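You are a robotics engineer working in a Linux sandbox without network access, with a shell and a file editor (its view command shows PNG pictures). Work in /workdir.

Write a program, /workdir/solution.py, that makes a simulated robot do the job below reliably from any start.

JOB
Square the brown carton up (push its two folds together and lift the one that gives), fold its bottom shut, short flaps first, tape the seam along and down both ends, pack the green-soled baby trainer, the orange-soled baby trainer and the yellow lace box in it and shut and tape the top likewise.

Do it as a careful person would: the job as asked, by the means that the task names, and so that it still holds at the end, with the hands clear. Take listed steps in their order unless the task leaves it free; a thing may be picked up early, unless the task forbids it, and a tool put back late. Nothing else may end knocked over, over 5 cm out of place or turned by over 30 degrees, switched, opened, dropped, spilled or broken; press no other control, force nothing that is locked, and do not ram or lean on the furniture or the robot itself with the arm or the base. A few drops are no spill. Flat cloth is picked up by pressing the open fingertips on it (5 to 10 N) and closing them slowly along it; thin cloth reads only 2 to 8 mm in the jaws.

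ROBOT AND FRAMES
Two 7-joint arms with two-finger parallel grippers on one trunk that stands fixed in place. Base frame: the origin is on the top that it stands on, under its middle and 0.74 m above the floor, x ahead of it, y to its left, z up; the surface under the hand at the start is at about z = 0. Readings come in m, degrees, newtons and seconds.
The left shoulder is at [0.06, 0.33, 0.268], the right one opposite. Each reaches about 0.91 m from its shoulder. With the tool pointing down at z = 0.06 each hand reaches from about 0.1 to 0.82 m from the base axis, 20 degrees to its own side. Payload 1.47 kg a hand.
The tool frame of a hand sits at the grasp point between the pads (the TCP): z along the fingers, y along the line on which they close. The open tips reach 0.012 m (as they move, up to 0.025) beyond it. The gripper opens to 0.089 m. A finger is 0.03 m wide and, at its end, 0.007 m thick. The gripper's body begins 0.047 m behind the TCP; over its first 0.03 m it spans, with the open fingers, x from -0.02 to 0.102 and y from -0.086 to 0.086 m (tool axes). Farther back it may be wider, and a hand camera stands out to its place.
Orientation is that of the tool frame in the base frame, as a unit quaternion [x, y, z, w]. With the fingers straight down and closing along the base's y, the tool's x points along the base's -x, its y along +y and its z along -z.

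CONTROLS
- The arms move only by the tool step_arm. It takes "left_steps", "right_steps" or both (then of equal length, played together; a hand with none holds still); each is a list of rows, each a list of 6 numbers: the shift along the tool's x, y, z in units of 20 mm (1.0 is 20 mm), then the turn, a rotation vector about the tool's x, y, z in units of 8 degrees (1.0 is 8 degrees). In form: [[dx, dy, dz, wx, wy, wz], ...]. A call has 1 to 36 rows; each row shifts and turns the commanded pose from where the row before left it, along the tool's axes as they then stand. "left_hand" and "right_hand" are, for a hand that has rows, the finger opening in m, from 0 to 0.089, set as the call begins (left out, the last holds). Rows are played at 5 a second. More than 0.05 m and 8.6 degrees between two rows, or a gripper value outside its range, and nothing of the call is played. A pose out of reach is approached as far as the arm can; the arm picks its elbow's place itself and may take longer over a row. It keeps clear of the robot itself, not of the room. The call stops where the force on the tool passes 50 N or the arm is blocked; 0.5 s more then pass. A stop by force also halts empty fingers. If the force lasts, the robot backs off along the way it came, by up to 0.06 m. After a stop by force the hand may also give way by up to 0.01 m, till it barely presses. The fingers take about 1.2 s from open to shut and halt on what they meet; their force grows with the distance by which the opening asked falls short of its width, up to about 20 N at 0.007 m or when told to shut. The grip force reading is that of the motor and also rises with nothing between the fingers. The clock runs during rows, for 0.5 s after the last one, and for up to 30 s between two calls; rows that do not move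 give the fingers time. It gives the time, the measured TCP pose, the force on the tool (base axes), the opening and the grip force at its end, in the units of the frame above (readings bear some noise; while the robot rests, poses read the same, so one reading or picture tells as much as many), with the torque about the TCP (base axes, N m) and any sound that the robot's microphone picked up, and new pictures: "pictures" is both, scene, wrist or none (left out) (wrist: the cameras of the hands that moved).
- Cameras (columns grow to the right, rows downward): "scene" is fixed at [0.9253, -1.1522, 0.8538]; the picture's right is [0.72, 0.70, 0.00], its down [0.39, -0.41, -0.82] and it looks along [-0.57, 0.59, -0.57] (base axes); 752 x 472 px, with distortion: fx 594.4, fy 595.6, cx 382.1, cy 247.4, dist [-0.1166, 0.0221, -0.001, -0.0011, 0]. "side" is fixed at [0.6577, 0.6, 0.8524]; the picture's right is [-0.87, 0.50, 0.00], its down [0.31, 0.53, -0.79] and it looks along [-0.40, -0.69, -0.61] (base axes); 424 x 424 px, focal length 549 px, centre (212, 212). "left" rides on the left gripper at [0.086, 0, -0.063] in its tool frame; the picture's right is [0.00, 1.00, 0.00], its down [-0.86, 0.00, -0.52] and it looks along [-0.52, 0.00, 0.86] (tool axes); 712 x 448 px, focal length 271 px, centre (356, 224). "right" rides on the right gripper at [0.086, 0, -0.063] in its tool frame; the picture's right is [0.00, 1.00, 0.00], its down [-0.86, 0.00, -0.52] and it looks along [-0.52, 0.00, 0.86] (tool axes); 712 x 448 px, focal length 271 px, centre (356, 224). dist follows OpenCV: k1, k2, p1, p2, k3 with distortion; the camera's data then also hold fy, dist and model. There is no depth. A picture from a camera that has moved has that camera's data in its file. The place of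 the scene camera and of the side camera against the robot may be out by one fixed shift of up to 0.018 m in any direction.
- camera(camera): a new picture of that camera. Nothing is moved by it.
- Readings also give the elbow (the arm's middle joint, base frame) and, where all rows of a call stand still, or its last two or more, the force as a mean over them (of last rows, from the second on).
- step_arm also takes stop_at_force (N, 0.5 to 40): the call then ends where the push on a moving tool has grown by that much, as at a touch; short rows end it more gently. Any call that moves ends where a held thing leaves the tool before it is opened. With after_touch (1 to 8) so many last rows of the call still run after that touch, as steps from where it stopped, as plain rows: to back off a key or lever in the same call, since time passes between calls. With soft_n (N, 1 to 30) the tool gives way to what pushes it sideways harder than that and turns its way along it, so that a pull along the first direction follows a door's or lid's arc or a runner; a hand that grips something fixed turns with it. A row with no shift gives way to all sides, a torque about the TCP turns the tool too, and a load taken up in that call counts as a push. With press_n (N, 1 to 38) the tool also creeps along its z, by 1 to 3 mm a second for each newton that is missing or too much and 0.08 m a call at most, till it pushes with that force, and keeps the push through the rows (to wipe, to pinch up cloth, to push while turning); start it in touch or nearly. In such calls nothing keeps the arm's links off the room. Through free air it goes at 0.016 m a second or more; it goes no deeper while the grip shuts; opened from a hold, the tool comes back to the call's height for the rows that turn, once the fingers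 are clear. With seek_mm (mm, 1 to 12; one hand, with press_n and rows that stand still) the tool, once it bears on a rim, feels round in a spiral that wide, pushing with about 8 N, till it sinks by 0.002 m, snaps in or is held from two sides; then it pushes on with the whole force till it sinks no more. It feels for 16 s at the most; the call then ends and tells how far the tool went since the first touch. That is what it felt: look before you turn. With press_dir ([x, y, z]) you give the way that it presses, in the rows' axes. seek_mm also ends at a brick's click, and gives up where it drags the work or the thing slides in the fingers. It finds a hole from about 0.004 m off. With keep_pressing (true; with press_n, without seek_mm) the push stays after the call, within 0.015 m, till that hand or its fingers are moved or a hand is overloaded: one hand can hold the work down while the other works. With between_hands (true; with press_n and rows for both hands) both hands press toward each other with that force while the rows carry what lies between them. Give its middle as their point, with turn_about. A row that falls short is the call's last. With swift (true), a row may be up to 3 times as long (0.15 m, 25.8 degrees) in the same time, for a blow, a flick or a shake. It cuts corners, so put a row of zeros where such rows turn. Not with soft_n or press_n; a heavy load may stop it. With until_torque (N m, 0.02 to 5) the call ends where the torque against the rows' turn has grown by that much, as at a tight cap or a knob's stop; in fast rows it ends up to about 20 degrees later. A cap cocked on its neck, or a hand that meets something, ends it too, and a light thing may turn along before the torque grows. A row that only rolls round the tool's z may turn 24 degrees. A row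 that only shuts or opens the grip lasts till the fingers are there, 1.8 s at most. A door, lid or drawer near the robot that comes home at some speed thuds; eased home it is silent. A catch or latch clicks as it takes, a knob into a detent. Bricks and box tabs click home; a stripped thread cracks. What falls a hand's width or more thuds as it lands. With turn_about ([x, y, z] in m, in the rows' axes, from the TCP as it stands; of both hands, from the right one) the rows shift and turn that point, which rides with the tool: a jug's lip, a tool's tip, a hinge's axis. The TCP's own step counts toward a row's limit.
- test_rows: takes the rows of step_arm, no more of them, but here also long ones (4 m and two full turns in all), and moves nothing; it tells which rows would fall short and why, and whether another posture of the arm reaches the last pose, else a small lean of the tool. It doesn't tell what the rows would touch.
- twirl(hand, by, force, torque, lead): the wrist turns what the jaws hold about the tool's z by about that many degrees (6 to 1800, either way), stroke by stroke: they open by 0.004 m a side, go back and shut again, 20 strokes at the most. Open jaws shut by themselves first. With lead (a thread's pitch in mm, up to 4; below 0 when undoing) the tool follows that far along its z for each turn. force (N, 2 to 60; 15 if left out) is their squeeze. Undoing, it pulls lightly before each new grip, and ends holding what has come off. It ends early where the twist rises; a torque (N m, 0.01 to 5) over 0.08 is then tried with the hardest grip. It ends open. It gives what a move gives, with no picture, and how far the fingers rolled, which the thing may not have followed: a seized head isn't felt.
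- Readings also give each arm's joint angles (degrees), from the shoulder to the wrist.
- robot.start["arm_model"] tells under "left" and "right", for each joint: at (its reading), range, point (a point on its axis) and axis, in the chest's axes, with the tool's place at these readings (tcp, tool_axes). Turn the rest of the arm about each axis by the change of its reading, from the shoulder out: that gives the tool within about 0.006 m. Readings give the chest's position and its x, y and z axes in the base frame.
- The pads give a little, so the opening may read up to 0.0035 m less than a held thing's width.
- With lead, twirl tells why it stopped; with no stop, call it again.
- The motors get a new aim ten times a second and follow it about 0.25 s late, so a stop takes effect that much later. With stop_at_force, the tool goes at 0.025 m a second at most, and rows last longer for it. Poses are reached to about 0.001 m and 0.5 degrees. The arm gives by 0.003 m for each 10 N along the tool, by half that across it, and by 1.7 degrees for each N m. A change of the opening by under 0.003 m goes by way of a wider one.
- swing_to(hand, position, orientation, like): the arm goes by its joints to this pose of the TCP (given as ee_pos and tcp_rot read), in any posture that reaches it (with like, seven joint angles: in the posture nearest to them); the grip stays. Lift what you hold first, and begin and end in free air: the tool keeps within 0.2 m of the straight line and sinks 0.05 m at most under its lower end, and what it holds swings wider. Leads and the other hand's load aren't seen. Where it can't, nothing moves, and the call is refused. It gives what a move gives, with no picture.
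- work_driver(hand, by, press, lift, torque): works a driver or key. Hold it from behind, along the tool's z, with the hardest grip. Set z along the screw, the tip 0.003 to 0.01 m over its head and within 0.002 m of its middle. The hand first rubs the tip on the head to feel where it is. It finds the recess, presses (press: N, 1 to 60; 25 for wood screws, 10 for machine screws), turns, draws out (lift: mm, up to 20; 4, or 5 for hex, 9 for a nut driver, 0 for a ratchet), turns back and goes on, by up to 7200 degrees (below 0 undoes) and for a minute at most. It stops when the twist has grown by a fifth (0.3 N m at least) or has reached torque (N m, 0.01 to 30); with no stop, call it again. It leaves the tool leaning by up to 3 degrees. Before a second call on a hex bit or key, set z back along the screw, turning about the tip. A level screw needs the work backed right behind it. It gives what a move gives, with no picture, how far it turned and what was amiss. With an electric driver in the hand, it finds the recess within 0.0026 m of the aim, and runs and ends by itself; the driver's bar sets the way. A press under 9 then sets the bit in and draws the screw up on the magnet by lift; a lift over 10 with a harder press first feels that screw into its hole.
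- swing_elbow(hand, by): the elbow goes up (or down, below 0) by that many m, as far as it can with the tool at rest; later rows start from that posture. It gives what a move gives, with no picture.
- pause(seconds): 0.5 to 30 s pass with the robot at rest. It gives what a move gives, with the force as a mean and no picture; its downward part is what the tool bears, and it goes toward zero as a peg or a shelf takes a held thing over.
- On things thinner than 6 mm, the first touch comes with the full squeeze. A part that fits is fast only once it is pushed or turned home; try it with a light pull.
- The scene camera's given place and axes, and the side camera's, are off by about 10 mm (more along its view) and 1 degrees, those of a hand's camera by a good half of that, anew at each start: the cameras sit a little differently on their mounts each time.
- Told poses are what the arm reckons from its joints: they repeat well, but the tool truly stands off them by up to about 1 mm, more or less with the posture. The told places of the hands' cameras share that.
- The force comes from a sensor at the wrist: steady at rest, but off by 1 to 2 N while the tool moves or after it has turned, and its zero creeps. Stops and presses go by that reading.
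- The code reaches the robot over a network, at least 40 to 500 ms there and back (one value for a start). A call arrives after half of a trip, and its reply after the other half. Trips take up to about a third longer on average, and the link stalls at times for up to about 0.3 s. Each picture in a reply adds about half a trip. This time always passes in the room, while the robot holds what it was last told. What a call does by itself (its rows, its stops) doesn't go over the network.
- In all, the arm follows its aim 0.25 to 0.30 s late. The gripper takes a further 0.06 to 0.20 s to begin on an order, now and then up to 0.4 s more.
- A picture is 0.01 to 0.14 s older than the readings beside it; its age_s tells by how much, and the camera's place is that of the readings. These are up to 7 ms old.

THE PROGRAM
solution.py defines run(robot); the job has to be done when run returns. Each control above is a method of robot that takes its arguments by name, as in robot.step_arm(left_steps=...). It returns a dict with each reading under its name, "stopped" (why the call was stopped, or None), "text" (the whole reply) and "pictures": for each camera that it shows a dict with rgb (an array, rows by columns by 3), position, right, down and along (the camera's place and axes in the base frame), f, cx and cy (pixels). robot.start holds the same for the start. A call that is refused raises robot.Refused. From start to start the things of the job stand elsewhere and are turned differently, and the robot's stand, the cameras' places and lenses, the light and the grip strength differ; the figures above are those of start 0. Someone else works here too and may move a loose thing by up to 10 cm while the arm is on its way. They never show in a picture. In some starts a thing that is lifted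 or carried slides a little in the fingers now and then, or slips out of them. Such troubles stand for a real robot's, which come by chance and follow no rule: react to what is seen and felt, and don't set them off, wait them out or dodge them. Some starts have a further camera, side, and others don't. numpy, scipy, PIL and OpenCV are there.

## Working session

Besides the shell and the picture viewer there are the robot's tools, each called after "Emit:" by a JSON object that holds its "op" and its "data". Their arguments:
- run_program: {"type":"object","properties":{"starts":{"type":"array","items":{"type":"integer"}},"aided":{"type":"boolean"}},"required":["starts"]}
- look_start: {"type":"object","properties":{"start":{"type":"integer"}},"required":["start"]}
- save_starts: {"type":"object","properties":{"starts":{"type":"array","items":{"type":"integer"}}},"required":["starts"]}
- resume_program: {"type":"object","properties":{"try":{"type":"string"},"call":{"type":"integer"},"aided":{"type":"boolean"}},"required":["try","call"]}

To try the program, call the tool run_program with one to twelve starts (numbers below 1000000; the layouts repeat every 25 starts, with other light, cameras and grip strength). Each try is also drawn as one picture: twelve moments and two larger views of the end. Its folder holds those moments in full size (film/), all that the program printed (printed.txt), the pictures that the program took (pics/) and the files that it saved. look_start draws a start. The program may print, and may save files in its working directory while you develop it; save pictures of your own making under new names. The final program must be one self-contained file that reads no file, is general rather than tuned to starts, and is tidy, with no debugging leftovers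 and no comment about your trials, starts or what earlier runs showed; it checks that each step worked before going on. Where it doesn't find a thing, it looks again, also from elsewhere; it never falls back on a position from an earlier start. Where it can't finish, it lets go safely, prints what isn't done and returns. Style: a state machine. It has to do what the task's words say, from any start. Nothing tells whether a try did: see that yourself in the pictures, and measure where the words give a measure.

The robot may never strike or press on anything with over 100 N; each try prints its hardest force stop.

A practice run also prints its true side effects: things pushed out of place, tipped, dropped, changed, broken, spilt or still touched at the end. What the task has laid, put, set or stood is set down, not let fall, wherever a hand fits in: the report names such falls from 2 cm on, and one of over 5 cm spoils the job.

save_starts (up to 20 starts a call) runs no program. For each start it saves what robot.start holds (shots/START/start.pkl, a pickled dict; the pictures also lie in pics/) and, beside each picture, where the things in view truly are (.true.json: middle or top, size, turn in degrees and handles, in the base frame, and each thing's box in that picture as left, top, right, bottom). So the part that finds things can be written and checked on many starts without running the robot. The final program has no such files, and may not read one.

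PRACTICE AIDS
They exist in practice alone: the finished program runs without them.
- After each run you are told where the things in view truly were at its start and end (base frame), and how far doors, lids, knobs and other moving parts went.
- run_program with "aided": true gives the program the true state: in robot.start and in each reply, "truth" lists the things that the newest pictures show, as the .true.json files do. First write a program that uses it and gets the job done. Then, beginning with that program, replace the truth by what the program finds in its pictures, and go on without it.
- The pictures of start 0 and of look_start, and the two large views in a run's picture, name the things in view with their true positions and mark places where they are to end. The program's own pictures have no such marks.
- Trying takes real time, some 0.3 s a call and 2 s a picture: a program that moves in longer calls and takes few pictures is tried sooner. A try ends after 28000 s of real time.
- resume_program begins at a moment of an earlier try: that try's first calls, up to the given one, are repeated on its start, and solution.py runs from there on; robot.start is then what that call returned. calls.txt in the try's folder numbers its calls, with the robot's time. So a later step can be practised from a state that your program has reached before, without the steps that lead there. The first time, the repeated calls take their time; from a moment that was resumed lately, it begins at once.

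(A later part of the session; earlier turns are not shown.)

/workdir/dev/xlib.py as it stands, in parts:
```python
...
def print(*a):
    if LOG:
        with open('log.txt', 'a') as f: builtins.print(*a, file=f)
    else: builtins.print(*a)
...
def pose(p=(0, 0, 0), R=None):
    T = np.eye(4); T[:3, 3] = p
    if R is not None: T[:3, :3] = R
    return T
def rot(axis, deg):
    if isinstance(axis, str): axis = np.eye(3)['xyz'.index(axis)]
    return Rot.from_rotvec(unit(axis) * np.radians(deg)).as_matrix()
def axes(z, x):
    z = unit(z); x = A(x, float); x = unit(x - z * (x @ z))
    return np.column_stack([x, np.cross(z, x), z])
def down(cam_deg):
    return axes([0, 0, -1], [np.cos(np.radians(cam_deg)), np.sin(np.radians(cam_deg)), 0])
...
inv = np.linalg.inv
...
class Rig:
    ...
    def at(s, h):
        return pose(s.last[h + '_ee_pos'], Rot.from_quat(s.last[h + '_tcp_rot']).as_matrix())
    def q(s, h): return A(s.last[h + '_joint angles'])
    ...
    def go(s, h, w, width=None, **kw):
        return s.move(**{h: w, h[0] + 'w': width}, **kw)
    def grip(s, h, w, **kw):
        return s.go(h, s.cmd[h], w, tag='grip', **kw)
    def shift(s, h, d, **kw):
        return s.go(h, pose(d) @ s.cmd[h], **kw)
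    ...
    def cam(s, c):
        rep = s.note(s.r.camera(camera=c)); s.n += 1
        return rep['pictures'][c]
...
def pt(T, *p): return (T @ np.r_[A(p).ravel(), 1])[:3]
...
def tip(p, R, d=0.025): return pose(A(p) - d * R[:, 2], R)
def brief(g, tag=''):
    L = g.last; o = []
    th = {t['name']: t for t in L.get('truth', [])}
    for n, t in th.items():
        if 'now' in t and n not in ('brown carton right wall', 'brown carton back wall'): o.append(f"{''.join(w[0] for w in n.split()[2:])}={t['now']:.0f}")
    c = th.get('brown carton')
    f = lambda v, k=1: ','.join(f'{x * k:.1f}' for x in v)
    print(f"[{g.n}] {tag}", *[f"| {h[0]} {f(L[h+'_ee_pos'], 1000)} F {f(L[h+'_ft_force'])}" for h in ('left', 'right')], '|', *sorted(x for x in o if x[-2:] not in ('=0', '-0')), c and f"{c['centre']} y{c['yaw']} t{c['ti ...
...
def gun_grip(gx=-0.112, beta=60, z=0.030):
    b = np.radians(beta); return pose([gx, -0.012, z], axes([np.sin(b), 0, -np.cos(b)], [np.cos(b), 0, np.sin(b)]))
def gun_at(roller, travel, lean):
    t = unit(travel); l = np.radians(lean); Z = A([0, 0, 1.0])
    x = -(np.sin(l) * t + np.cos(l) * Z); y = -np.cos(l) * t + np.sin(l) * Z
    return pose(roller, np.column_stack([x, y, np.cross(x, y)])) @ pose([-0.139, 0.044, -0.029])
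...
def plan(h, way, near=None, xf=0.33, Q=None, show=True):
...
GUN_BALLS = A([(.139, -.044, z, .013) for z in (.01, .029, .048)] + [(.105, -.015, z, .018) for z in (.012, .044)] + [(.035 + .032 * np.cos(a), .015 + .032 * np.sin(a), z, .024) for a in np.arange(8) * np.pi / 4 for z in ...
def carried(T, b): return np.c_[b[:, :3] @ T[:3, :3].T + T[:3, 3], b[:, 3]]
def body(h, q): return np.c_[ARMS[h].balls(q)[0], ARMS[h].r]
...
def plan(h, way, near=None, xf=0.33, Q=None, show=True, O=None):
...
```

View /workdir/tmp/m.png

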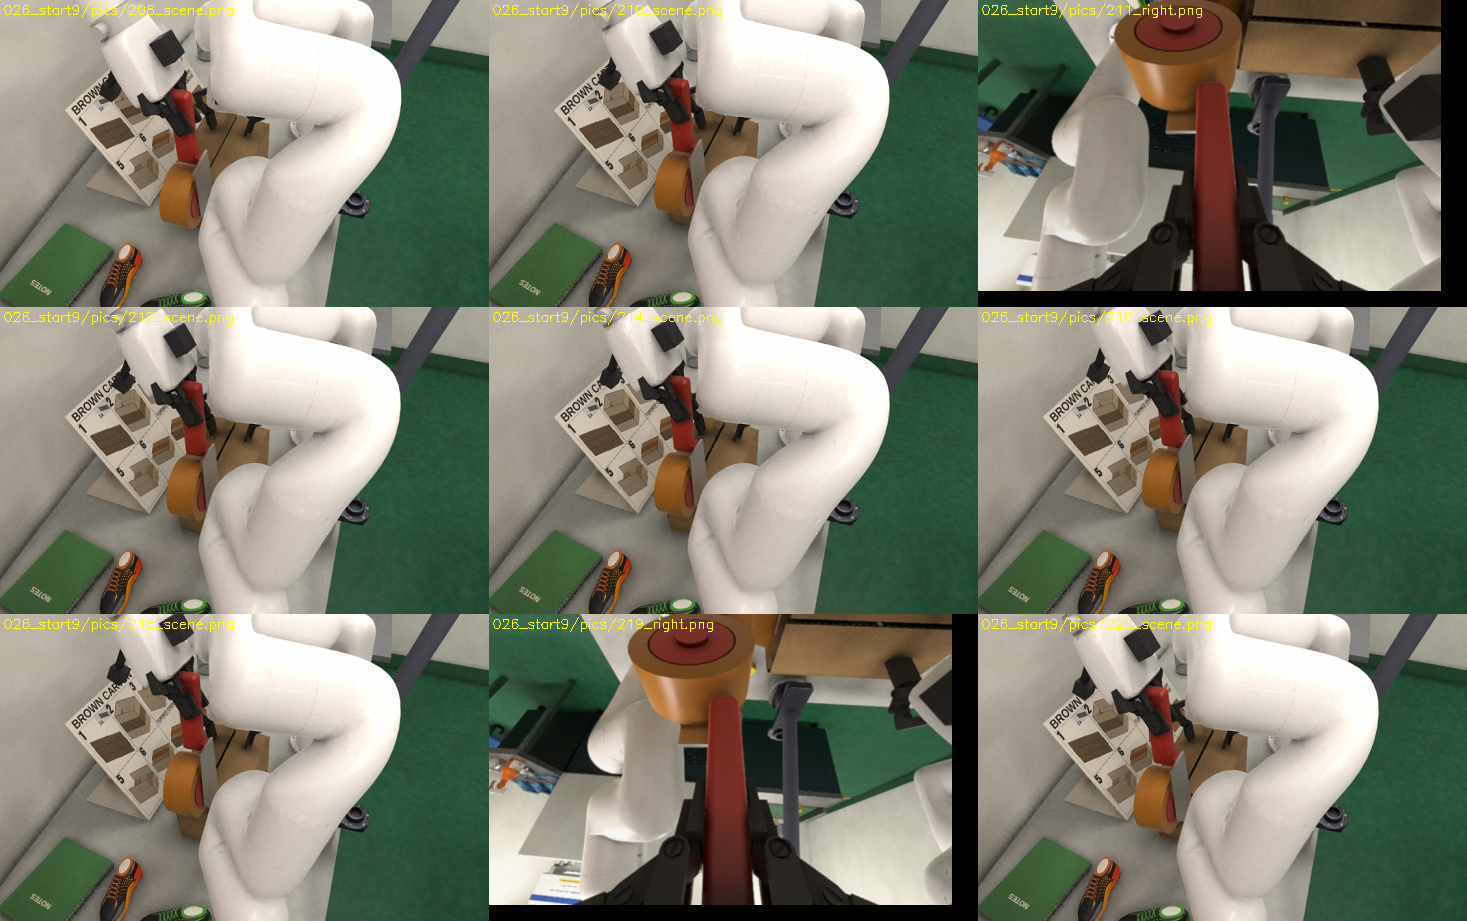

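```bash
cd /workdir && cat > zoom.py <<'E'
import sys,cv2,glob,numpy as np
d=sorted(glob.glob('runs/*'))[-1]
x0,y0,x1,y1,s=map(float,sys.argv[1:6]); out=[]
for n in sys.argv[6:]:
    for f in sorted(glob.glob(n if '/' in n else f'{d}/pics/{n}*.png')):
        im=cv2.resize(cv2.imread(f)[int(y0):int(y1),int(x0):int(x1)],None,fx=s,fy=s,interpolation=cv2.INTER_CUBIC); cv2.putText(im,f.split('/')[-1],(2,12),0,0.45,(0,255,255),1); out.append(im)
c=max(1,min(len(out),1500//out[0].shape[1]))
while len(out)%c: out.append(out[0]*0)
cv2.imwrite('tmp/m.png',np.vstack([np.hstack(out[i:i+c]) for i in range(0,len(out),c)]))
E
python3 zoom.py 220 180 400 400 2.7 208 218 220
```

```text
(no output)
```

View /workdir/tmp/m.png

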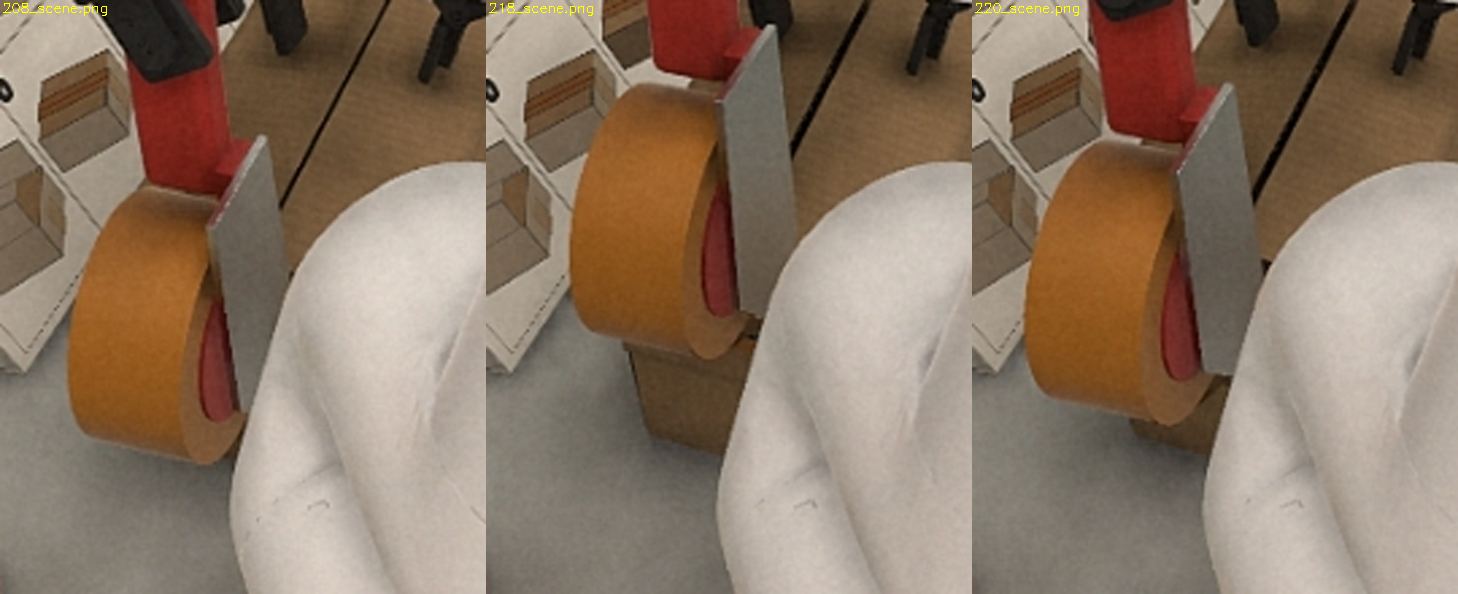

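```bash
cd /workdir && tail -20 runs/026_start9/calls.txt | tr '\n' ';' && cat > dev/e16.py <<'E'
def run(robot):
    g = Rig(robot); H = gun_grip(); X = 0.2225; Y = -0.0215
    def show(tag, hs):
        L = g.last; G = g.at('right') @ inv(H)
        print(g.n, tag, 'roller', (pt(G, .139, -.044, .029) - [X, Y, 0]) * 1000 // 1, L['right_ft_force'], L['right_torque'], 'L', L['left_ft_force'], [l for l in L['text'].split('\n') if 'heard' in l or 'reach' in l], (L['stopped'] or '')[:80])
    g.show = show
    g.shift('left', [0, 0, -0.010], step=0.003, hold=2); g.cam('scene'); brief(g)
    W = lambda y, z, lean, dx=0: gun_at([X+dx, Y+y, z], [0, -1, 0], lean)@H
    g.go('right', [W(.14, .12, 5), W(.114, .12, 5)], step=0.004, hold=2)
    g.go('right', W(.114, .16, 5), step=0.004)
    g.go('right', [W(.116, .17, 5), W(.113, .178, 5), W(.10, .181, 5)], step=0.003)
    g.go('right', W(.07, .181, 5), step=0.004, hold=2); g.cam('scene'); brief(g)
    g.shift('left', [0, 0, 0.05]); g.cam('scene'); brief(g)
    g.go('left', [pose([-0.1, 0.06, 0.03]) @ g.cmd['left'] @ pose(R=rot('z', -50))]); print(g.q('left')); g.cam('scene')
E
./mk e16
```

```text
152 385.2 s step_arm;153 385.5 s camera;154 387.2 s step_arm;155 391.7 s swing_to;156 399.2 s step_arm;157 399.4 s camera;158 406.6 s step_arm;159 406.9 s camera;160 411.5 s step_arm;161 411.7 s camera;162 414.7 s step_arm;163 415.1 s camera;164 417.5 s step_arm;165 417.8 s camera;166 420.1 s step_arm;167 420.4 s camera;168 422.8 s step_arm;169 423.0 s camera;170 427.4 s step_arm;171 427.8 s camera;
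```

```bash
cd /workdir && cat >> dev/xlib.py <<'E'
def gunlog(g, X, Y):
    H = gun_grip()
    def show(tag, hs):
        L = g.last; G = g.at('right') @ inv(H)
        print(g.n, tag, 'roller', (pt(G, .139, -.044, .029) - [X, Y, 0]) * 1000 // 1, L['right_ft_force'], L['right_torque'], 'L', L['left_ft_force'], [l[:60] for l in L['text'].split('\n') if 'heard' in l or 'reach' in l], (L['stopped'] or '')[:80])
    g.show = show
def others(g, h):
    o = 'left' if h == 'right' else 'right'
    return np.vstack([body(o, g.q(o))] + ([carried(g.at('right') @ inv(gun_grip()), GUN_BALLS)] if o == 'right' else []))
def safe(g, h, way, width=None, **kw):
    way = [way] if isinstance(way, np.ndarray) else way
    plan(h, [g.cmd[h]] + way, Q=g.q(h)[None], O=others(g, h)); return g.go(h, way, width, **kw)
E
cat > dev/e16.py <<'E'
def run(robot):
    g = Rig(robot); H = gun_grip(); X = 0.2225; Y = -0.0215; gunlog(g, X, Y)
    g.shift('left', [0, 0, -0.010], step=0.003, hold=2); g.cam('scene'); brief(g)
    W = lambda y, z, lean, dx=0: gun_at([X+dx, Y+y, z], [0, -1, 0], lean)@H
    g.go('right', [W(.14, .12, 5), W(.114, .12, 5)], step=0.004, hold=2)
    g.go('right', W(.114, .16, 5), step=0.004)
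    g.go('right', [W(.116, .17, 5), W(.113, .178, 5), W(.10, .181, 5)], step=0.003)
    g.go('right', W(.08, .181, 5), step=0.004, hold=2); g.cam('scene'); brief(g)
    g.shift('left', [0, 0, 0.03]); g.cam('scene'); brief(g); g.grip('left', 0)
    safe(g, 'left', [pose([0.115, 0.0, 0.23], down(-90)), pose([0.115, 0.08, 0.25], down(-90))]); g.cam('scene'); g.cam('left')
    g.go('right', W(-.01, .181, 20), step=0.008, hold=2); g.cam('scene'); g.cam('left'); brief(g)
    g.go('right', W(-.1, .181, 50), step=0.008, turn=2, hold=2); g.cam('scene'); g.cam('left'); brief(g)
E
./mk e16
```

```text
(no output)
```

Emit:
{"op": "resume_program", "data": {"try": "026_start9", "call": 159, "aided": true}}

```text
start 9: the program ran to its end; ended at 443 s after 19 calls; force stops 0; side effects: pk gun is still touched; picture: runs/027_start9/film.png
truly, at the start (base frame, m): brown carton middle [0.239, -0.058, 0.002], turned -88.0 degrees; green-soled baby trainer middle [0.224, 0.294, 0.029], turned -66.0 degrees; brown carton inside top [0.199, -0.059, 0.079], turned -88.0 degrees; orange-soled baby trainer middle [0.247, 0.154, 0.029], turned 67.0 degrees; yellow lace box middle [0.06, 0.138, 0.013], turned -124.0 degrees; leaflet middle [0.474, -0.144, 0.133], turned -93.0 degrees; notebook middle [0.501, 0.295, 0.007], turned -10.0 degrees; brown carton back top flap middle [0.327, -0.206, 0.011], turned to 0.0 degrees (shut 90.0, open 0.0); brown carton front top flap middle [0.322, -0.056, 0.002], turned to 0.0 degrees (shut 90.0, open 0.0); brown carton left top flap middle [0.318, -0.021, 0.008], turned to 0.0 degrees (shut 90.0, open 0.0); brown carton right top flap middle [0.324, -0.241, 0.004], turned to -0.0 degrees (shut 90.0, open 0.0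); brown carton back wall middle [0.243, -0.208, 0.011], turned to 178.0 degrees (shut 90.0, open 0.0); brown carton left wall middle [0.238, -0.023, 0.008], turned to 2.0 degrees (shut 90.0, open 0.0); brown carton right wall middle [0.244, -0.243, 0.004], turned to 2.0 degrees (shut 90.0, open 0.0); brown carton back bottom flap middle [0.159, -0.21, 0.011], turned to 0.0 degrees (shut 90.0, open 0.0); brown carton front bottom flap middle [0.155, -0.061, 0.002], turned to 0.0 degrees (shut 90.0, open 0.0)
truly, at the end (base frame, m): brown carton middle [0.146, -0.019, 0.121], turned -91.0 degrees; green-soled baby trainer middle [0.224, 0.294, 0.029], turned -66.0 degrees; brown carton inside top [0.223, -0.021, 0.161], turned -91.0 degrees; orange-soled baby trainer middle [0.359, 0.269, 0.029], turned 1.0 degrees; yellow lace box middle [0.06, 0.138, 0.013], turned -124.0 degrees; red tape gun middle [0.219, -0.196, 0.308], turned 92.0 degrees; brown carton left bottom flap middle [0.223, 0.052, 0.163], turned to 90.0 degrees (shut 90.0, open 0.0); brown carton front bottom flap middle [0.184, -0.02, 0.167], turned to 90.2 degrees (shut 90.0, open 0.0); brown carton left wall middle [0.225, 0.09, 0.122], turned to 88.8 degrees (shut 90.0, open 0.0); brown carton back bottom flap middle [0.261, -0.024, 0.167], turned to 90.3 degrees (shut 90.0, open 0.0); brown carton right bottom flap middle [0.222, -0.096, 0.163], turned to 90.0 degrees (shut 90.0, open 0.0); brown carton front top flap middle [0.146, -0.019, 0.038], turned to 0.7 degrees (shut 90.0, open 0.0); brown carton left top flap middle [0.225, 0.09, 0.042], turned to 0.0 degrees (shut 90.0, open 0.0); brown carton back wall middle [0.3, -0.025, 0.121], turned to 91.2 degrees (shut 90.0, open 0.0); brown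 carton right wall middle [0.221, -0.134, 0.121], turned to 88.8 degrees (shut 90.0, open 0.0); brown carton back top flap middle [0.299, -0.025, 0.038], turned to 0.5 degrees (shut 90.0, open 0.0)
truly, parts that move: brown carton back top flap turns from 90 (shut) to 0 (open) degrees: 0 at the start, 0 to 2 on the way, 0.5 at the end; brown carton front top flap turns from 90 (shut) to 0 (open) degrees: 0 at the start, 0 to 1.3 on the way, 0.7 at the end; brown carton left top flap turns from 90 (shut) to 0 (open) degrees: 0 at the start, 0 to 0 on the way, 0 at the end; brown carton right top flap turns from 90 (shut) to 0 (open) degrees: -0 at the start, -0 to -0 on the way, -0 at the end; brown carton back wall turns from 90 (shut) to 0 (open) degrees: 178 at the start, 91 to 178 on the way, 91.2 at the end; brown carton left wall turns from 90 (shut) to 0 (open) degrees: 2 at the start, 2 to 89 on the way, 88.8 at the end; brown carton right wall turns from 90 (shut) to 0 (open) degrees: 2 at the start, 2 to 89 on the way, 88.8 at the end; brown carton back bottom flap turns from 90 (shut) to 0 (open) degrees: 0 at the start, 0 to 90.3 on the way, 90.3 at the end
```

```bash
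cd /workdir && P=6 ./last 0.9 2
```

```text
runs/027_start9
1  roller [ -4. 151. 129.] [-0.7, 0.3, -4.3] [-0.16, -0.08, 0.01] L [-1.1, 7.9, 26.1] [] 
[2]  | l 223.2,-71.9,178.8 F -1.1,7.9,26.1 | r 222.3,139.8,382.3 F -0.7,0.3,-4.3 | bbf=90 btf=2 fbf=90 lbf=90 lw=89 rbf=90 [0.148, -0.019, 0.123] y-91.0 t90 
3  roller [  1. 122. 121.] [-0.5, 3.7, -3.6] [0.81, -0.16, -0.1] L [-0.6, 4.8, 25.3] [] 
4  roller [  1. 121. 161.] [-0.4, 3.6, -4.3] [0.78, -0.1, -0.09] L [-1.3, 3.8, 24.4] ['heard: rip, rip'] 
5  roller [  1.  98. 183.] [-0.5, 1.0, 0.5] [-0.09, -0.16, 0.02] L [-0.8, 7.5, 23.9] ['heard: rip'] 
6  roller [  1.  83. 183.] [0.1, 1.7, 0.6] [-0.18, -0.05, 0.1] L [-0.2, 7.5, 24.2] ['right hand out of reach, approached as far as the arm can: r', 'heard: rip'] 
[7]  | l 223.7,-71.4,178.4 F -0.2,7.5,24.2 | r 224.6,73.7,436.4 F 0.1,1.7,0.6 | bbf=90 btf=2 fbf=90 lbf=90 lw=89 rbf=90 [0.148, -0.019, 0.121] y-91.0 t90 
8  roller [  0.  83. 183.] [-0.9, 0.3, 0.5] [-0.17, 0.06, 0.0] L [-0.9, 0.8, 0.4] [] 
[9]  | l 220.8,-69.0,198.3 F -0.9,0.8,0.4 | r 223.9,73.5,436.5 F -0.9,0.3,0.5 | bbf=90 fbf=90 lbf=90 lw=89 rbf=90 [0.146, -0.019, 0.121] y-91.0 t90 
10 grip roller [  0.  83. 183.] [-1.2, 0.3, 0.7] [-0.14, 0.0, -0.01] L [-0.7, 1.2, 0.8] [] 
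   l [-30 -22  92 116  17  74 -36] [ 26 -59  36 148  31  86 -46] own 0.103 room -0.021 other 0.019 lim 33 jump 12 cost 11.1
11  roller [  0.  84. 183.] [-0.9, 0.4, 0.6] [-0.12, 0.02, -0.01] L [-1.2, 0.7, 1.4] [] 
14  roller [  1.  -5. 182.] [-0.2, 1.3, 4.0] [0.37, -0.19, 0.0] L [-0.8, 1.0, 0.8] ['heard: rip, rip, rip'] 
[16]  | l 112.4,80.0,246.0 F -0.8,1.0,0.8 | r 223.0,-87.7,428.3 F -0.2,1.3,4.0 | bbf=90 fbf=90 ftf=1 lbf=90 lw=89 rbf=90 [0.146, -0.019, 0.121] y-91.0 t90 
17  roller [ -1. -98. 180.] [-0.5, 0.4, 0.3] [0.19, -0.05, 0.02] L [-0.6, 0.8, 0.9] ['heard: rip, rip, rip'] 
[19]  | l 112.4,80.0,246.0 F -0.6,0.8,0.9 | r 222.7,-293.7,363.8 F -0.5,0.4,0.3 | bbf=90 fbf=90 ftf=1 lbf=90 lw=89 rbf=90 [0.146, -0.019, 0.121] y-91.0 t90 
```

View /workdir/tmp/m.png

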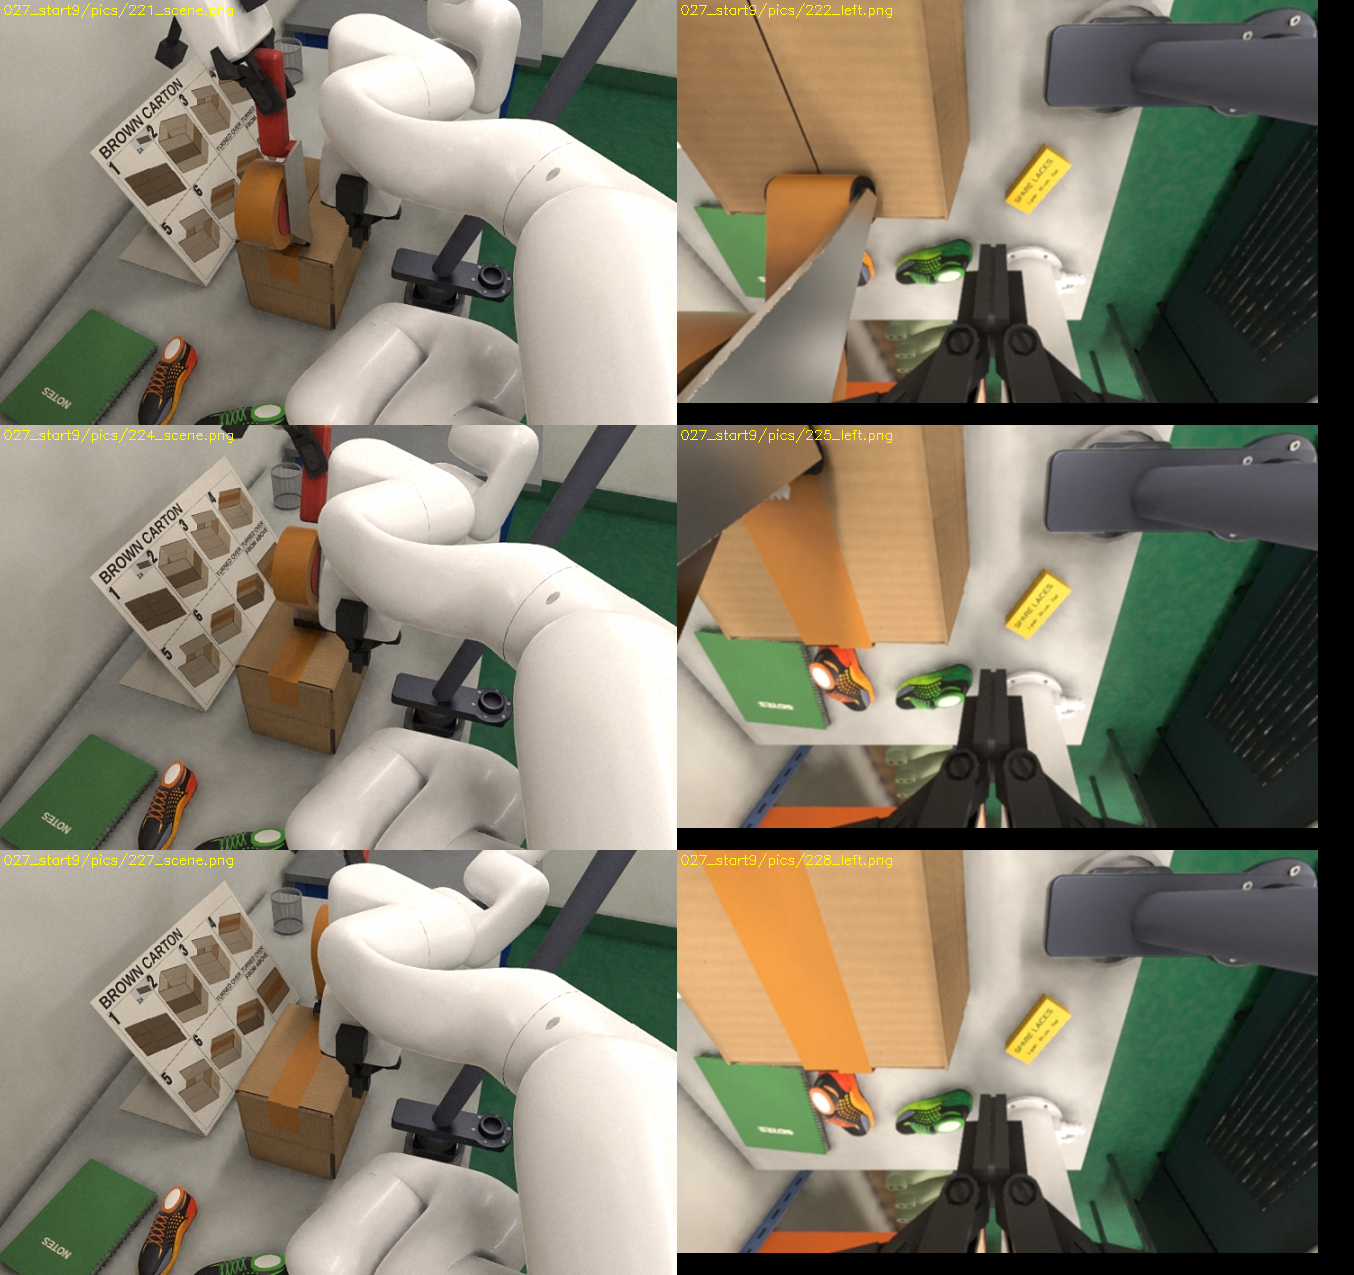

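```bash
cd /workdir && tail -1 runs/027_start9/calls.txt
cat > dev/e17.py <<'E'
def run(robot):
    g = Rig(robot); H = gun_grip(); X = 0.2225; Y = -0.0215; gunlog(g, X, Y)
    W = lambda y, z, lean, dx=0: gun_at([X+dx, Y+y, z], [0, -1, 0], lean)@H
    K = lambda y, z: tip([X, Y + y, z], axes([0, -.1, -1], [0, -1, 0]), 0.012)
    safe(g, 'left', [K(0.14, 0.23), K(0.14, 0.145), K(0.1295, 0.145)], 0.089); g.cam('scene'); brief(g)
    g.go('right', [W(-.116, .178, 55), W(-.123, .172, 55), W(-.122, .16, 55)], step=0.003, hold=2); g.cam('side'); brief(g)
    g.go('right', W(-.121, .12, 55), step=0.004, hold=2); g.cam('side'); g.cam('right'); brief(g)
    for l in (45, 35, 25, 15, 5):
        a = np.radians(l); out = max(0.012, -0.011 * np.sin(a) + 0.025 * np.cos(a))
        g.go('right', W(-.114 - out + 0.008, .12, l), step=0.004, turn=2, hold=2); g.cam('side'); brief(g)
    g.cam('right')
    g.shift('right', [0, -0.04, 0], step=0.005, hold=2); g.cam('side'); g.cam('right'); brief(g)
E
./mk e17
```

```text
178 442.3 s camera
```

Emit:
{"op": "resume_program", "data": {"try": "027_start9", "call": 178, "aided": true}}

```text
start 9: the program ran to its end; ended at 479 s after 21 calls; force stops 0; side effects: pk gun is still touched; picture: runs/028_start9/film.png
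truly, at the start (base frame, m): brown carton middle [0.239, -0.058, 0.002], turned -88.0 degrees; green-soled baby trainer middle [0.224, 0.294, 0.029], turned -66.0 degrees; brown carton inside top [0.199, -0.059, 0.079], turned -88.0 degrees; orange-soled baby trainer middle [0.247, 0.154, 0.029], turned 67.0 degrees; yellow lace box middle [0.06, 0.138, 0.013], turned -124.0 degrees; leaflet middle [0.474, -0.144, 0.133], turned -93.0 degrees; notebook middle [0.501, 0.295, 0.007], turned -10.0 degrees; brown carton back top flap middle [0.327, -0.206, 0.011], turned to 0.0 degrees (shut 90.0, open 0.0); brown carton front top flap middle [0.322, -0.056, 0.002], turned to 0.0 degrees (shut 90.0, open 0.0); brown carton left top flap middle [0.318, -0.021, 0.008], turned to 0.0 degrees (shut 90.0, open 0.0); brown carton right top flap middle [0.324, -0.241, 0.004], turned to -0.0 degrees (shut 90.0, open 0.0); brown carton back wall middle [0.243, -0.208, 0.011], turned to 178.0 degrees (shut 90.0, open 0.0); brown carton left wall middle [0.238, -0.023, 0.008], turned to 2.0 degrees (shut 90.0, open 0.0); brown carton right wall middle [0.244, -0.243, 0.004], turned to 2.0 degrees (shut 90.0, open 0.0); brown carton back bottom flap middle [0.159, -0.21, 0.011], turned to 0.0 degrees (shut 90.0, open 0.0); brown carton front bottom flap middle [0.155, -0.061, 0.002], turned to 0.0 degrees (shut 90.0, open 0.0)
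truly, at the end (base frame, m): brown carton middle [0.149, -0.021, 0.122], turned -89.0 degrees; green-soled baby trainer middle [0.224, 0.294, 0.029], turned -66.0 degrees; brown carton inside top [0.226, -0.019, 0.161], turned -89.0 degrees; orange-soled baby trainer middle [0.359, 0.269, 0.029], turned 1.0 degrees; yellow lace box middle [0.06, 0.138, 0.013], turned -124.0 degrees; brown carton left wall middle [0.224, 0.091, 0.122], turned to 88.8 degrees (shut 90.0, open 0.0); brown carton left bottom flap middle [0.224, 0.053, 0.163], turned to 90.1 degrees (shut 90.0, open 0.0); brown carton left top flap middle [0.224, 0.091, 0.042], turned to 0.0 degrees (shut 90.0, open 0.0); brown carton front bottom flap middle [0.187, -0.02, 0.167], turned to 90.1 degrees (shut 90.0, open 0.0); red tape gun middle [0.222, -0.156, 0.262], turned 89.0 degrees; brown carton back bottom flap middle [0.265, -0.021, 0.167], turned to 90.3 degrees (shut 90.0, open 0.0); brown carton back wall middle [0.303, -0.02, 0.122], turned to 91.2 degrees (shut 90.0, open 0.0); brown carton front top flap middle [0.15, -0.021, 0.038], turned to 0.8 degrees (shut 90.0, open 0.0); brown carton back top flap middle [0.303, -0.02, 0.038], turned to 0.4 degrees (shut 90.0, open 0.0); brown carton right bottom flap middle [0.228, -0.094, 0.163], turned to 90.0 degrees (shut 90.0, open 0.0); brown carton right wall middle [0.229, -0.132, 0.122], turned to 88.8 degrees (shut 90.0, open 0.0)
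truly, parts that move: brown carton back top flap turns from 90 (shut) to 0 (open) degrees: 0 at the start, 0 to 2 on the way, 0.4 at the end; brown carton front top flap turns from 90 (shut) to 0 (open) degrees: 0 at the start, -0.7 to 0.8 on the way, 0.8 at the end; brown carton left top flap turns from 90 (shut) to 0 (open) degrees: 0 at the start, 0 to 0 on the way, 0 at the end; brown carton right top flap turns from 90 (shut) to 0 (open) degrees: -0 at the start, -0 to -0 on the way, -0 at the end; brown carton back wall turns from 90 (shut) to 0 (open) degrees: 178 at the start, 91.2 to 178 on the way, 91.2 at the end; brown carton left wall turns from 90 (shut) to 0 (open) degrees: 2 at the start, 2 to 88.8 on the way, 88.8 at the end; brown carton right wall turns from 90 (shut) to 0 (open) degrees: 2 at the start, 2 to 88.8 on the way, 88.8 at the end; brown carton back bottom flap turns from 90 (shut) to 0 (open) degrees: 0 at the start, 0 to 90.3 on the way, 90.3 at the end
```

```bash
cd /workdir && P=10 ./last 0.6 4
```

```text
runs/028_start9
   l [ 26 -60  37 149  31  86 -46] [ 19 -46  32 163  32  58 -63] own 0.067 room 0.037 other 0.109 lim 17 jump 4 cost 0.7
1  roller [ -1. -98. 180.] [-0.3, 0.6, 0.2] [0.19, -0.02, 0.08] L [-0.8, 0.9, 0.4] [] 
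[2]  | l 223.2,109.7,156.3 F -0.8,0.9,0.4 | r 222.8,-293.7,363.9 F -0.3,0.6,0.2 | bbf=90 fbf=90 ftf=1 lbf=90 lw=89 rbf=90 [0.146, -0.019, 0.121] y-91.0 t90 
3  roller [   0. -126.  157.] [0.1, 0.1, -3.8] [-0.55, -0.01, 0.03] L [-0.8, 0.8, 0.2] [] 
[4]  | l 223.0,109.9,156.3 F -0.8,0.8,0.2 | r 223.4,-331.8,329.9 F 0.1,0.1,-3.8 | bbf=90 fbf=90 ftf=1 lbf=90 lw=89 rbf=90 [0.146, -0.019, 0.122] y-91.0 t90 
5  roller [   0. -124.  117.] [0.1, -0.7, -3.7] [-0.7, -0.02, 0.03] L [-1.3, 1.7, 0.0] [] 
[7]  | l 222.9,110.0,156.2 F -1.3,1.7,0.0 | r 223.5,-330.3,289.9 F 0.1,-0.7,-3.7 | bbf=90 fbf=90 ftf=1 lbf=90 lw=89 rbf=90 [0.149, -0.019, 0.122] y-89.0 t90 
8  roller [   0. -122.  116.] [-0.1, -2.0, -3.6] [-0.95, -0.05, 0.0] L [-0.9, 2.8, 0.2] [] 
[9]  | l 222.9,110.2,156.2 F -0.9,2.8,0.2 | r 223.7,-295.0,319.1 F -0.1,-2.0,-3.6 | bbf=90 fbf=90 ftf=1 lbf=90 lw=89 rbf=90 [0.149, -0.019, 0.122] y-89.0 t90 
10  roller [   0. -125.  117.] [-0.2, -2.7, -2.9] [-1.02, -0.09, -0.04] L [-0.5, 4.2, 0.5] ['heard: snap'] 
[11]  | l 222.9,110.3,156.2 F -0.5,4.2,0.5 | r 223.3,-259.8,343.4 F -0.2,-2.7,-2.9 | bbf=90 fbf=90 ftf=1 lbf=90 lw=89 rbf=90 [0.15, -0.019, 0.122] y-89.0 t90 
12  roller [   2. -132.  119.] [-0.7, -7.6, 4.3] [-1.2, -0.22, -0.15] L [0.2, 6.6, 1.5] [] 
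[13]  | l 222.4,110.8,156.2 F 0.2,6.6,1.5 | r 224.4,-224.1,362.3 F -0.7,-7.6,4.3 | bbf=90 fbf=90 ftf=1 lbf=90 lw=89 [0.15, -0.019, 0.121] y-89.0 t90 
14  roller [   2. -134.  122.] [-0.7, -8.8, 8.4] [-1.23, -0.25, -0.15] L [0.1, 6.6, 1.8] [] 
[15]  | l 222.3,110.9,156.1 F 0.1,6.6,1.8 | r 224.4,-184.7,374.1 F -0.7,-8.8,8.4 | bbf=90 fbf=90 ftf=1 lbf=90 lw=89 rbf=90 [0.149, -0.019, 0.121] y-89.0 t90 
16  roller [   3. -137.  126.] [-2.0, -7.7, 16.8] [-1.28, -0.26, -0.13] L [0.1, 6.6, 1.6] [] 
[17]  | l 222.3,110.9,156.1 F 0.1,6.6,1.6 | r 224.8,-142.7,379.0 F -2.0,-7.7,16.8 | bbf=90 fbf=90 ftf=1 lbf=90 lw=89 rbf=90 [0.15, -0.019, 0.121] y-89.0 t90 
19  roller [  -1. -171.  117.] [-0.6, -0.2, -3.8] [-0.11, -0.1, -0.02] L [-0.7, 1.1, 0.6] [] 
[21]  | l 222.1,109.7,155.8 F -0.7,1.1,0.6 | r 222.9,-180.9,370.7 F -0.6,-0.2,-3.8 | bbf=90 fbf=90 ftf=1 lbf=90 lw=89 rbf=90 [0.149, -0.021, 0.122] y-89.0 t90 
```

View /workdir/tmp/m.png

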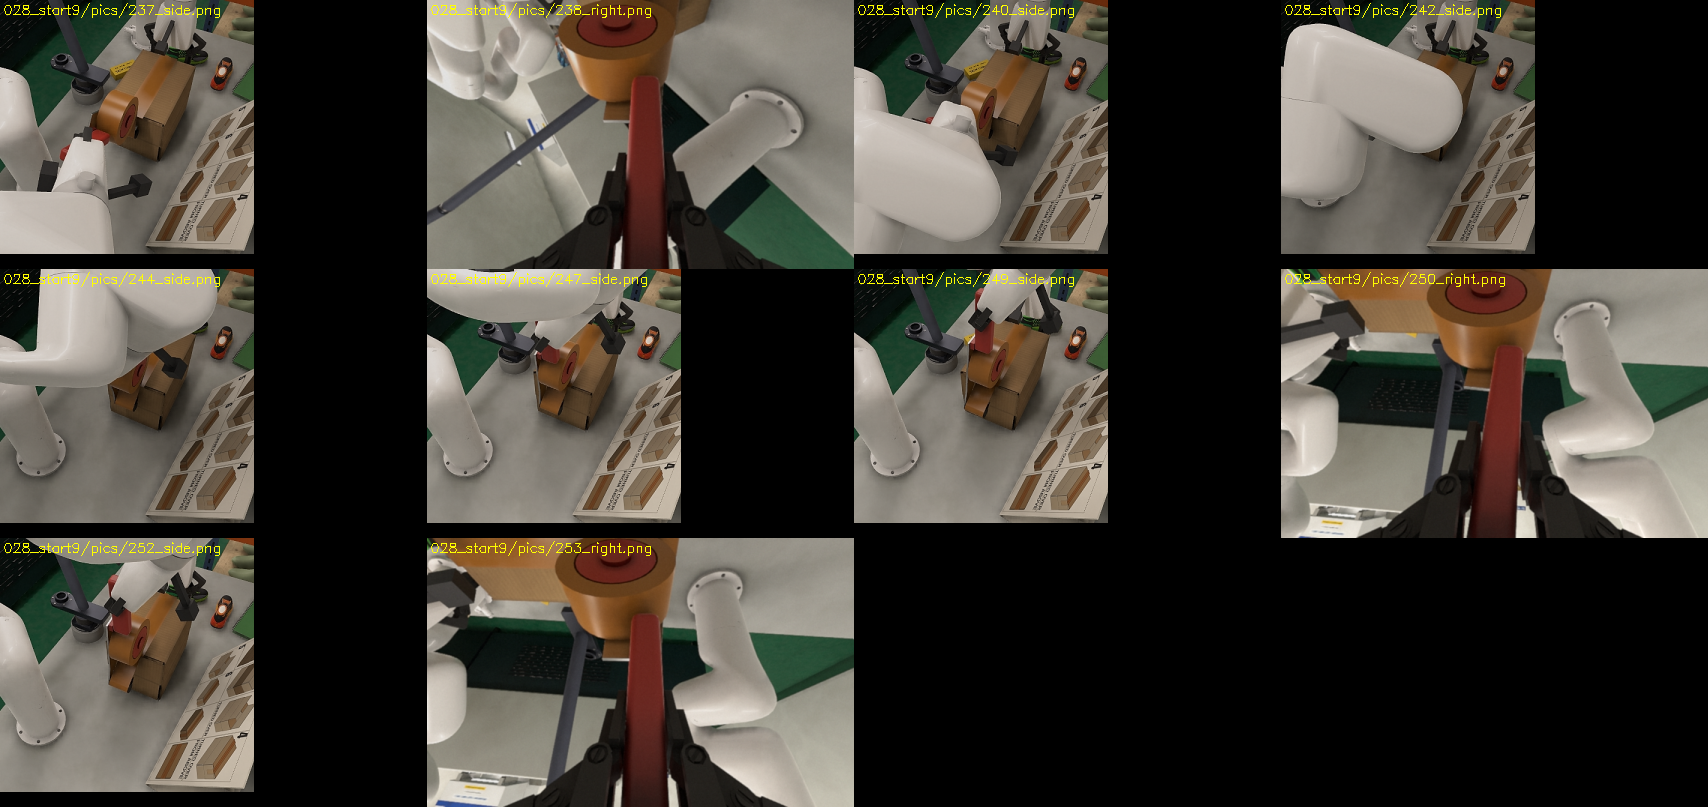

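```bash
cd /workdir && tail -22 runs/028_start9/calls.txt | tr '\n' ';'
cat > dev/e18.py <<'E'
def run(robot):
    g = Rig(robot); H = gun_grip(); X = 0.2225; Y = -0.0215; gunlog(g, X, Y)
    W = lambda y, z, lean, dx=0: gun_at([X+dx, Y+y, z], [0, -1, 0], lean)@H
    safe(g, 'right', W(-.25, .1, 65)); g.cam('side'); g.cam('scene'); g.cam('left')
E
./mk e18
```

```text
178 442.3 s camera;179 444.9 s step_arm;180 445.2 s camera;181 450.8 s step_arm;182 451.0 s camera;183 454.6 s step_arm;184 454.9 s camera;185 455.3 s camera;186 459.0 s step_arm;187 459.3 s camera;188 462.9 s step_arm;189 463.1 s camera;190 466.7 s step_arm;191 467.0 s camera;192 470.5 s step_arm;193 470.8 s camera;194 474.4 s step_arm;195 474.6 s camera;196 475.0 s camera;197 478.4 s step_arm;198 478.7 s camera;199 479.1 s camera;
```

Emit:
{"op": "resume_program", "data": {"try": "028_start9", "call": 199, "aided": true}}

```text
start 9: the program ran to its end; ended at 484 s after 4 calls; force stops 0; side effects: pk gun is still touched; picture: runs/029_start9/film.png
truly, at the start (base frame, m): brown carton middle [0.239, -0.058, 0.002], turned -88.0 degrees; green-soled baby trainer middle [0.224, 0.294, 0.029], turned -66.0 degrees; brown carton inside top [0.199, -0.059, 0.079], turned -88.0 degrees; orange-soled baby trainer middle [0.247, 0.154, 0.029], turned 67.0 degrees; yellow lace box middle [0.06, 0.138, 0.013], turned -124.0 degrees; leaflet middle [0.474, -0.144, 0.133], turned -93.0 degrees; notebook middle [0.501, 0.295, 0.007], turned -10.0 degrees; brown carton back top flap middle [0.327, -0.206, 0.011], turned to 0.0 degrees (shut 90.0, open 0.0); brown carton front top flap middle [0.322, -0.056, 0.002], turned to 0.0 degrees (shut 90.0, open 0.0); brown carton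 left top flap middle [0.318, -0.021, 0.008], turned to 0.0 degrees (shut 90.0, open 0.0); brown carton right top flap middle [0.324, -0.241, 0.004], turned to -0.0 degrees (shut 90.0, open 0.0); brown carton back wall middle [0.243, -0.208, 0.011], turned to 178.0 degrees (shut 90.0, open 0.0); brown carton left wall middle [0.238, -0.023, 0.008], turned to 2.0 degrees (shut 90.0, open 0.0); brown carton right wall middle [0.244, -0.243, 0.004], turned to 2.0 degrees (shut 90.0, open 0.0); brown carton back bottom flap middle [0.159, -0.21, 0.011], turned to 0.0 degrees (shut 90.0, open 0.0); brown carton front bottom flap middle [0.155, -0.061, 0.002], turned to 0.0 degrees (shut 90.0, open 0.0)
truly, at the end (base frame, m): brown carton middle [0.149, -0.021, 0.122], turned -89.0 degrees; green-soled baby trainer middle [0.224, 0.294, 0.029], turned -66.0 degrees; brown carton inside top [0.226, -0.019, 0.161], turned -89.0 degrees; orange-soled baby trainer middle [0.359, 0.269, 0.029], turned 1.0 degrees; yellow lace box middle [0.06, 0.138, 0.013], turned -124.0 degrees; brown carton left wall middle [0.224, 0.091, 0.122], turned to 88.8 degrees (shut 90.0, open 0.0); brown carton left bottom flap middle [0.224, 0.053, 0.163], turned to 90.1 degrees (shut 90.0, open 0.0); brown carton left top flap middle [0.224, 0.091, 0.042], turned to 0.0 degrees (shut 90.0, open 0.0); brown carton front bottom flap middle [0.187, -0.02, 0.167], turned to 90.1 degrees (shut 90.0, open 0.0); red tape gun middle [0.222, -0.379, 0.203], turned 90.0 degrees; brown carton back bottom flap middle [0.265, -0.021, 0.167], turned to 90.3 degrees (shut 90.0, open 0.0); brown carton back wall middle [0.303, -0.02, 0.122], turned to 91.2 degrees (shut 90.0, open 0.0); brown carton front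 top flap middle [0.15, -0.021, 0.038], turned to 0.8 degrees (shut 90.0, open 0.0); brown carton back top flap middle [0.303, -0.02, 0.038], turned to 0.4 degrees (shut 90.0, open 0.0); brown carton right bottom flap middle [0.228, -0.094, 0.163], turned to 90.0 degrees (shut 90.0, open 0.0); brown carton right wall middle [0.229, -0.132, 0.122], turned to 88.8 degrees (shut 90.0, open 0.0)
truly, parts that move: brown carton back top flap turns from 90 (shut) to 0 (open) degrees: 0 at the start, 0 to 0.5 on the way, 0.4 at the end; brown carton front top flap turns from 90 (shut) to 0 (open) degrees: 0 at the start, 0 to 0.8 on the way, 0.8 at the end; brown carton left top flap turns from 90 (shut) to 0 (open) degrees: 0 at the start, 0 to 0 on the way, 0 at the end; brown carton right top flap turns from 90 (shut) to 0 (open) degrees: -0 at the start, -0 to -0 on the way, -0 at the end; brown carton back wall turns from 90 (shut) to 0 (open) degrees: 178 at the start, 91.2 to 178 on the way, 91.2 at the end; brown carton left wall turns from 90 (shut) to 0 (open) degrees: 2 at the start, 2 to 88.8 on the way, 88.8 at the end; brown carton right wall turns from 90 (shut) to 0 (open) degrees: 2 at the start, 2 to 88.8 on the way, 88.8 at the end; brown carton back bottom flap turns from 90 (shut) to 0 (open) degrees: 0 at the start, 0 to 90.3 on the way, 90.3 at the end
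```

```bash
cd /workdir && ./last; python3 zoom.py 170 60 370 300 3.5 '*side'
```

```text
runs/029_start9
   r [ 51 -32 -19 122  11 111  36] [ 56 -62 -91 117 -10 122 -19] own 0.097 room 0.085 other 0.228 lim 45 jump 5 cost 0.1
1  roller [  -1. -254.   96.] [-0.2, 0.1, -3.5] [-0.6, -0.03, 0.01] L [-0.5, 1.2, 0.8] [] 
```

View /workdir/tmp/m.png

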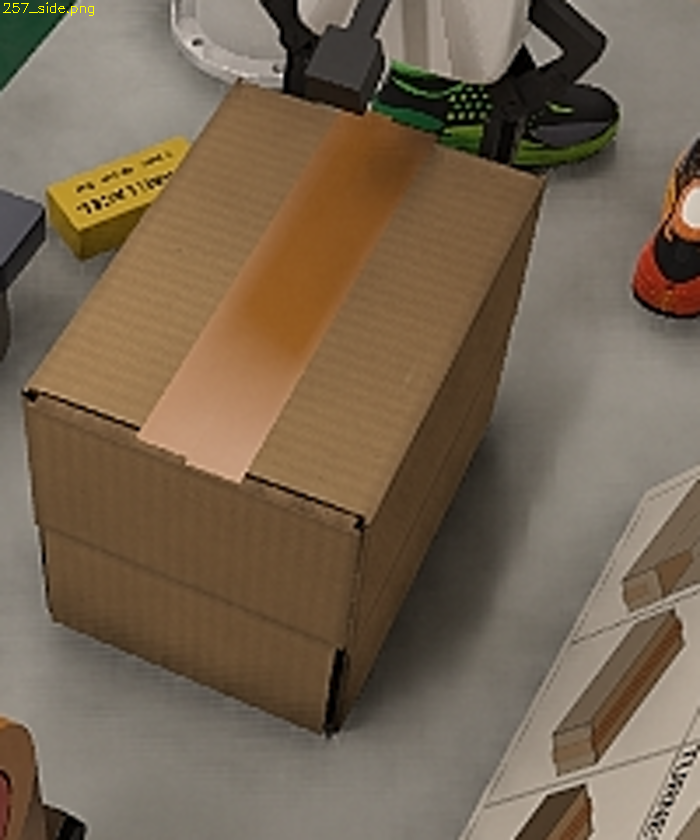

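```bash
cd /workdir && cat > dev/e17.py <<'E'
def run(robot):
    g = Rig(robot); H = gun_grip(); X = 0.2225; Y = -0.0215; gunlog(g, X, Y)
    W = lambda y, z, lean, dx=0: gun_at([X+dx, Y+y, z], [0, -1, 0], lean)@H
    g.shift('left', [0, -0.002, 0])
    g.go('right', [W(-.112, .178, 55), W(-.117, .172, 55), W(-.116, .16, 55)], step=0.003, hold=2); g.cam('side'); brief(g)
    for z in (.15, .14, .13, .12, .11): g.go('right', W(-.115, z, 55), step=0.004, hold=2)
    g.cam('side'); brief(g)
    g.go('right', W(-.19, .10, 60), step=0.01, hold=2); g.cam('side'); brief(g)
    g.go('right', W(-.115, .11, 55), step=0.005, hold=2)
    for l in (50, 45, 41, 38, 35, 32):
        g.go('right', W(-.115, .11, l), step=0.004, turn=2, hold=2)
        if 'snap' in g.last['text']: break
    g.go('right', W(-.25, .10, 65), step=0.01, hold=2); g.cam('side'); brief(g)
E
./mk e17
```

```text
(no output)
```

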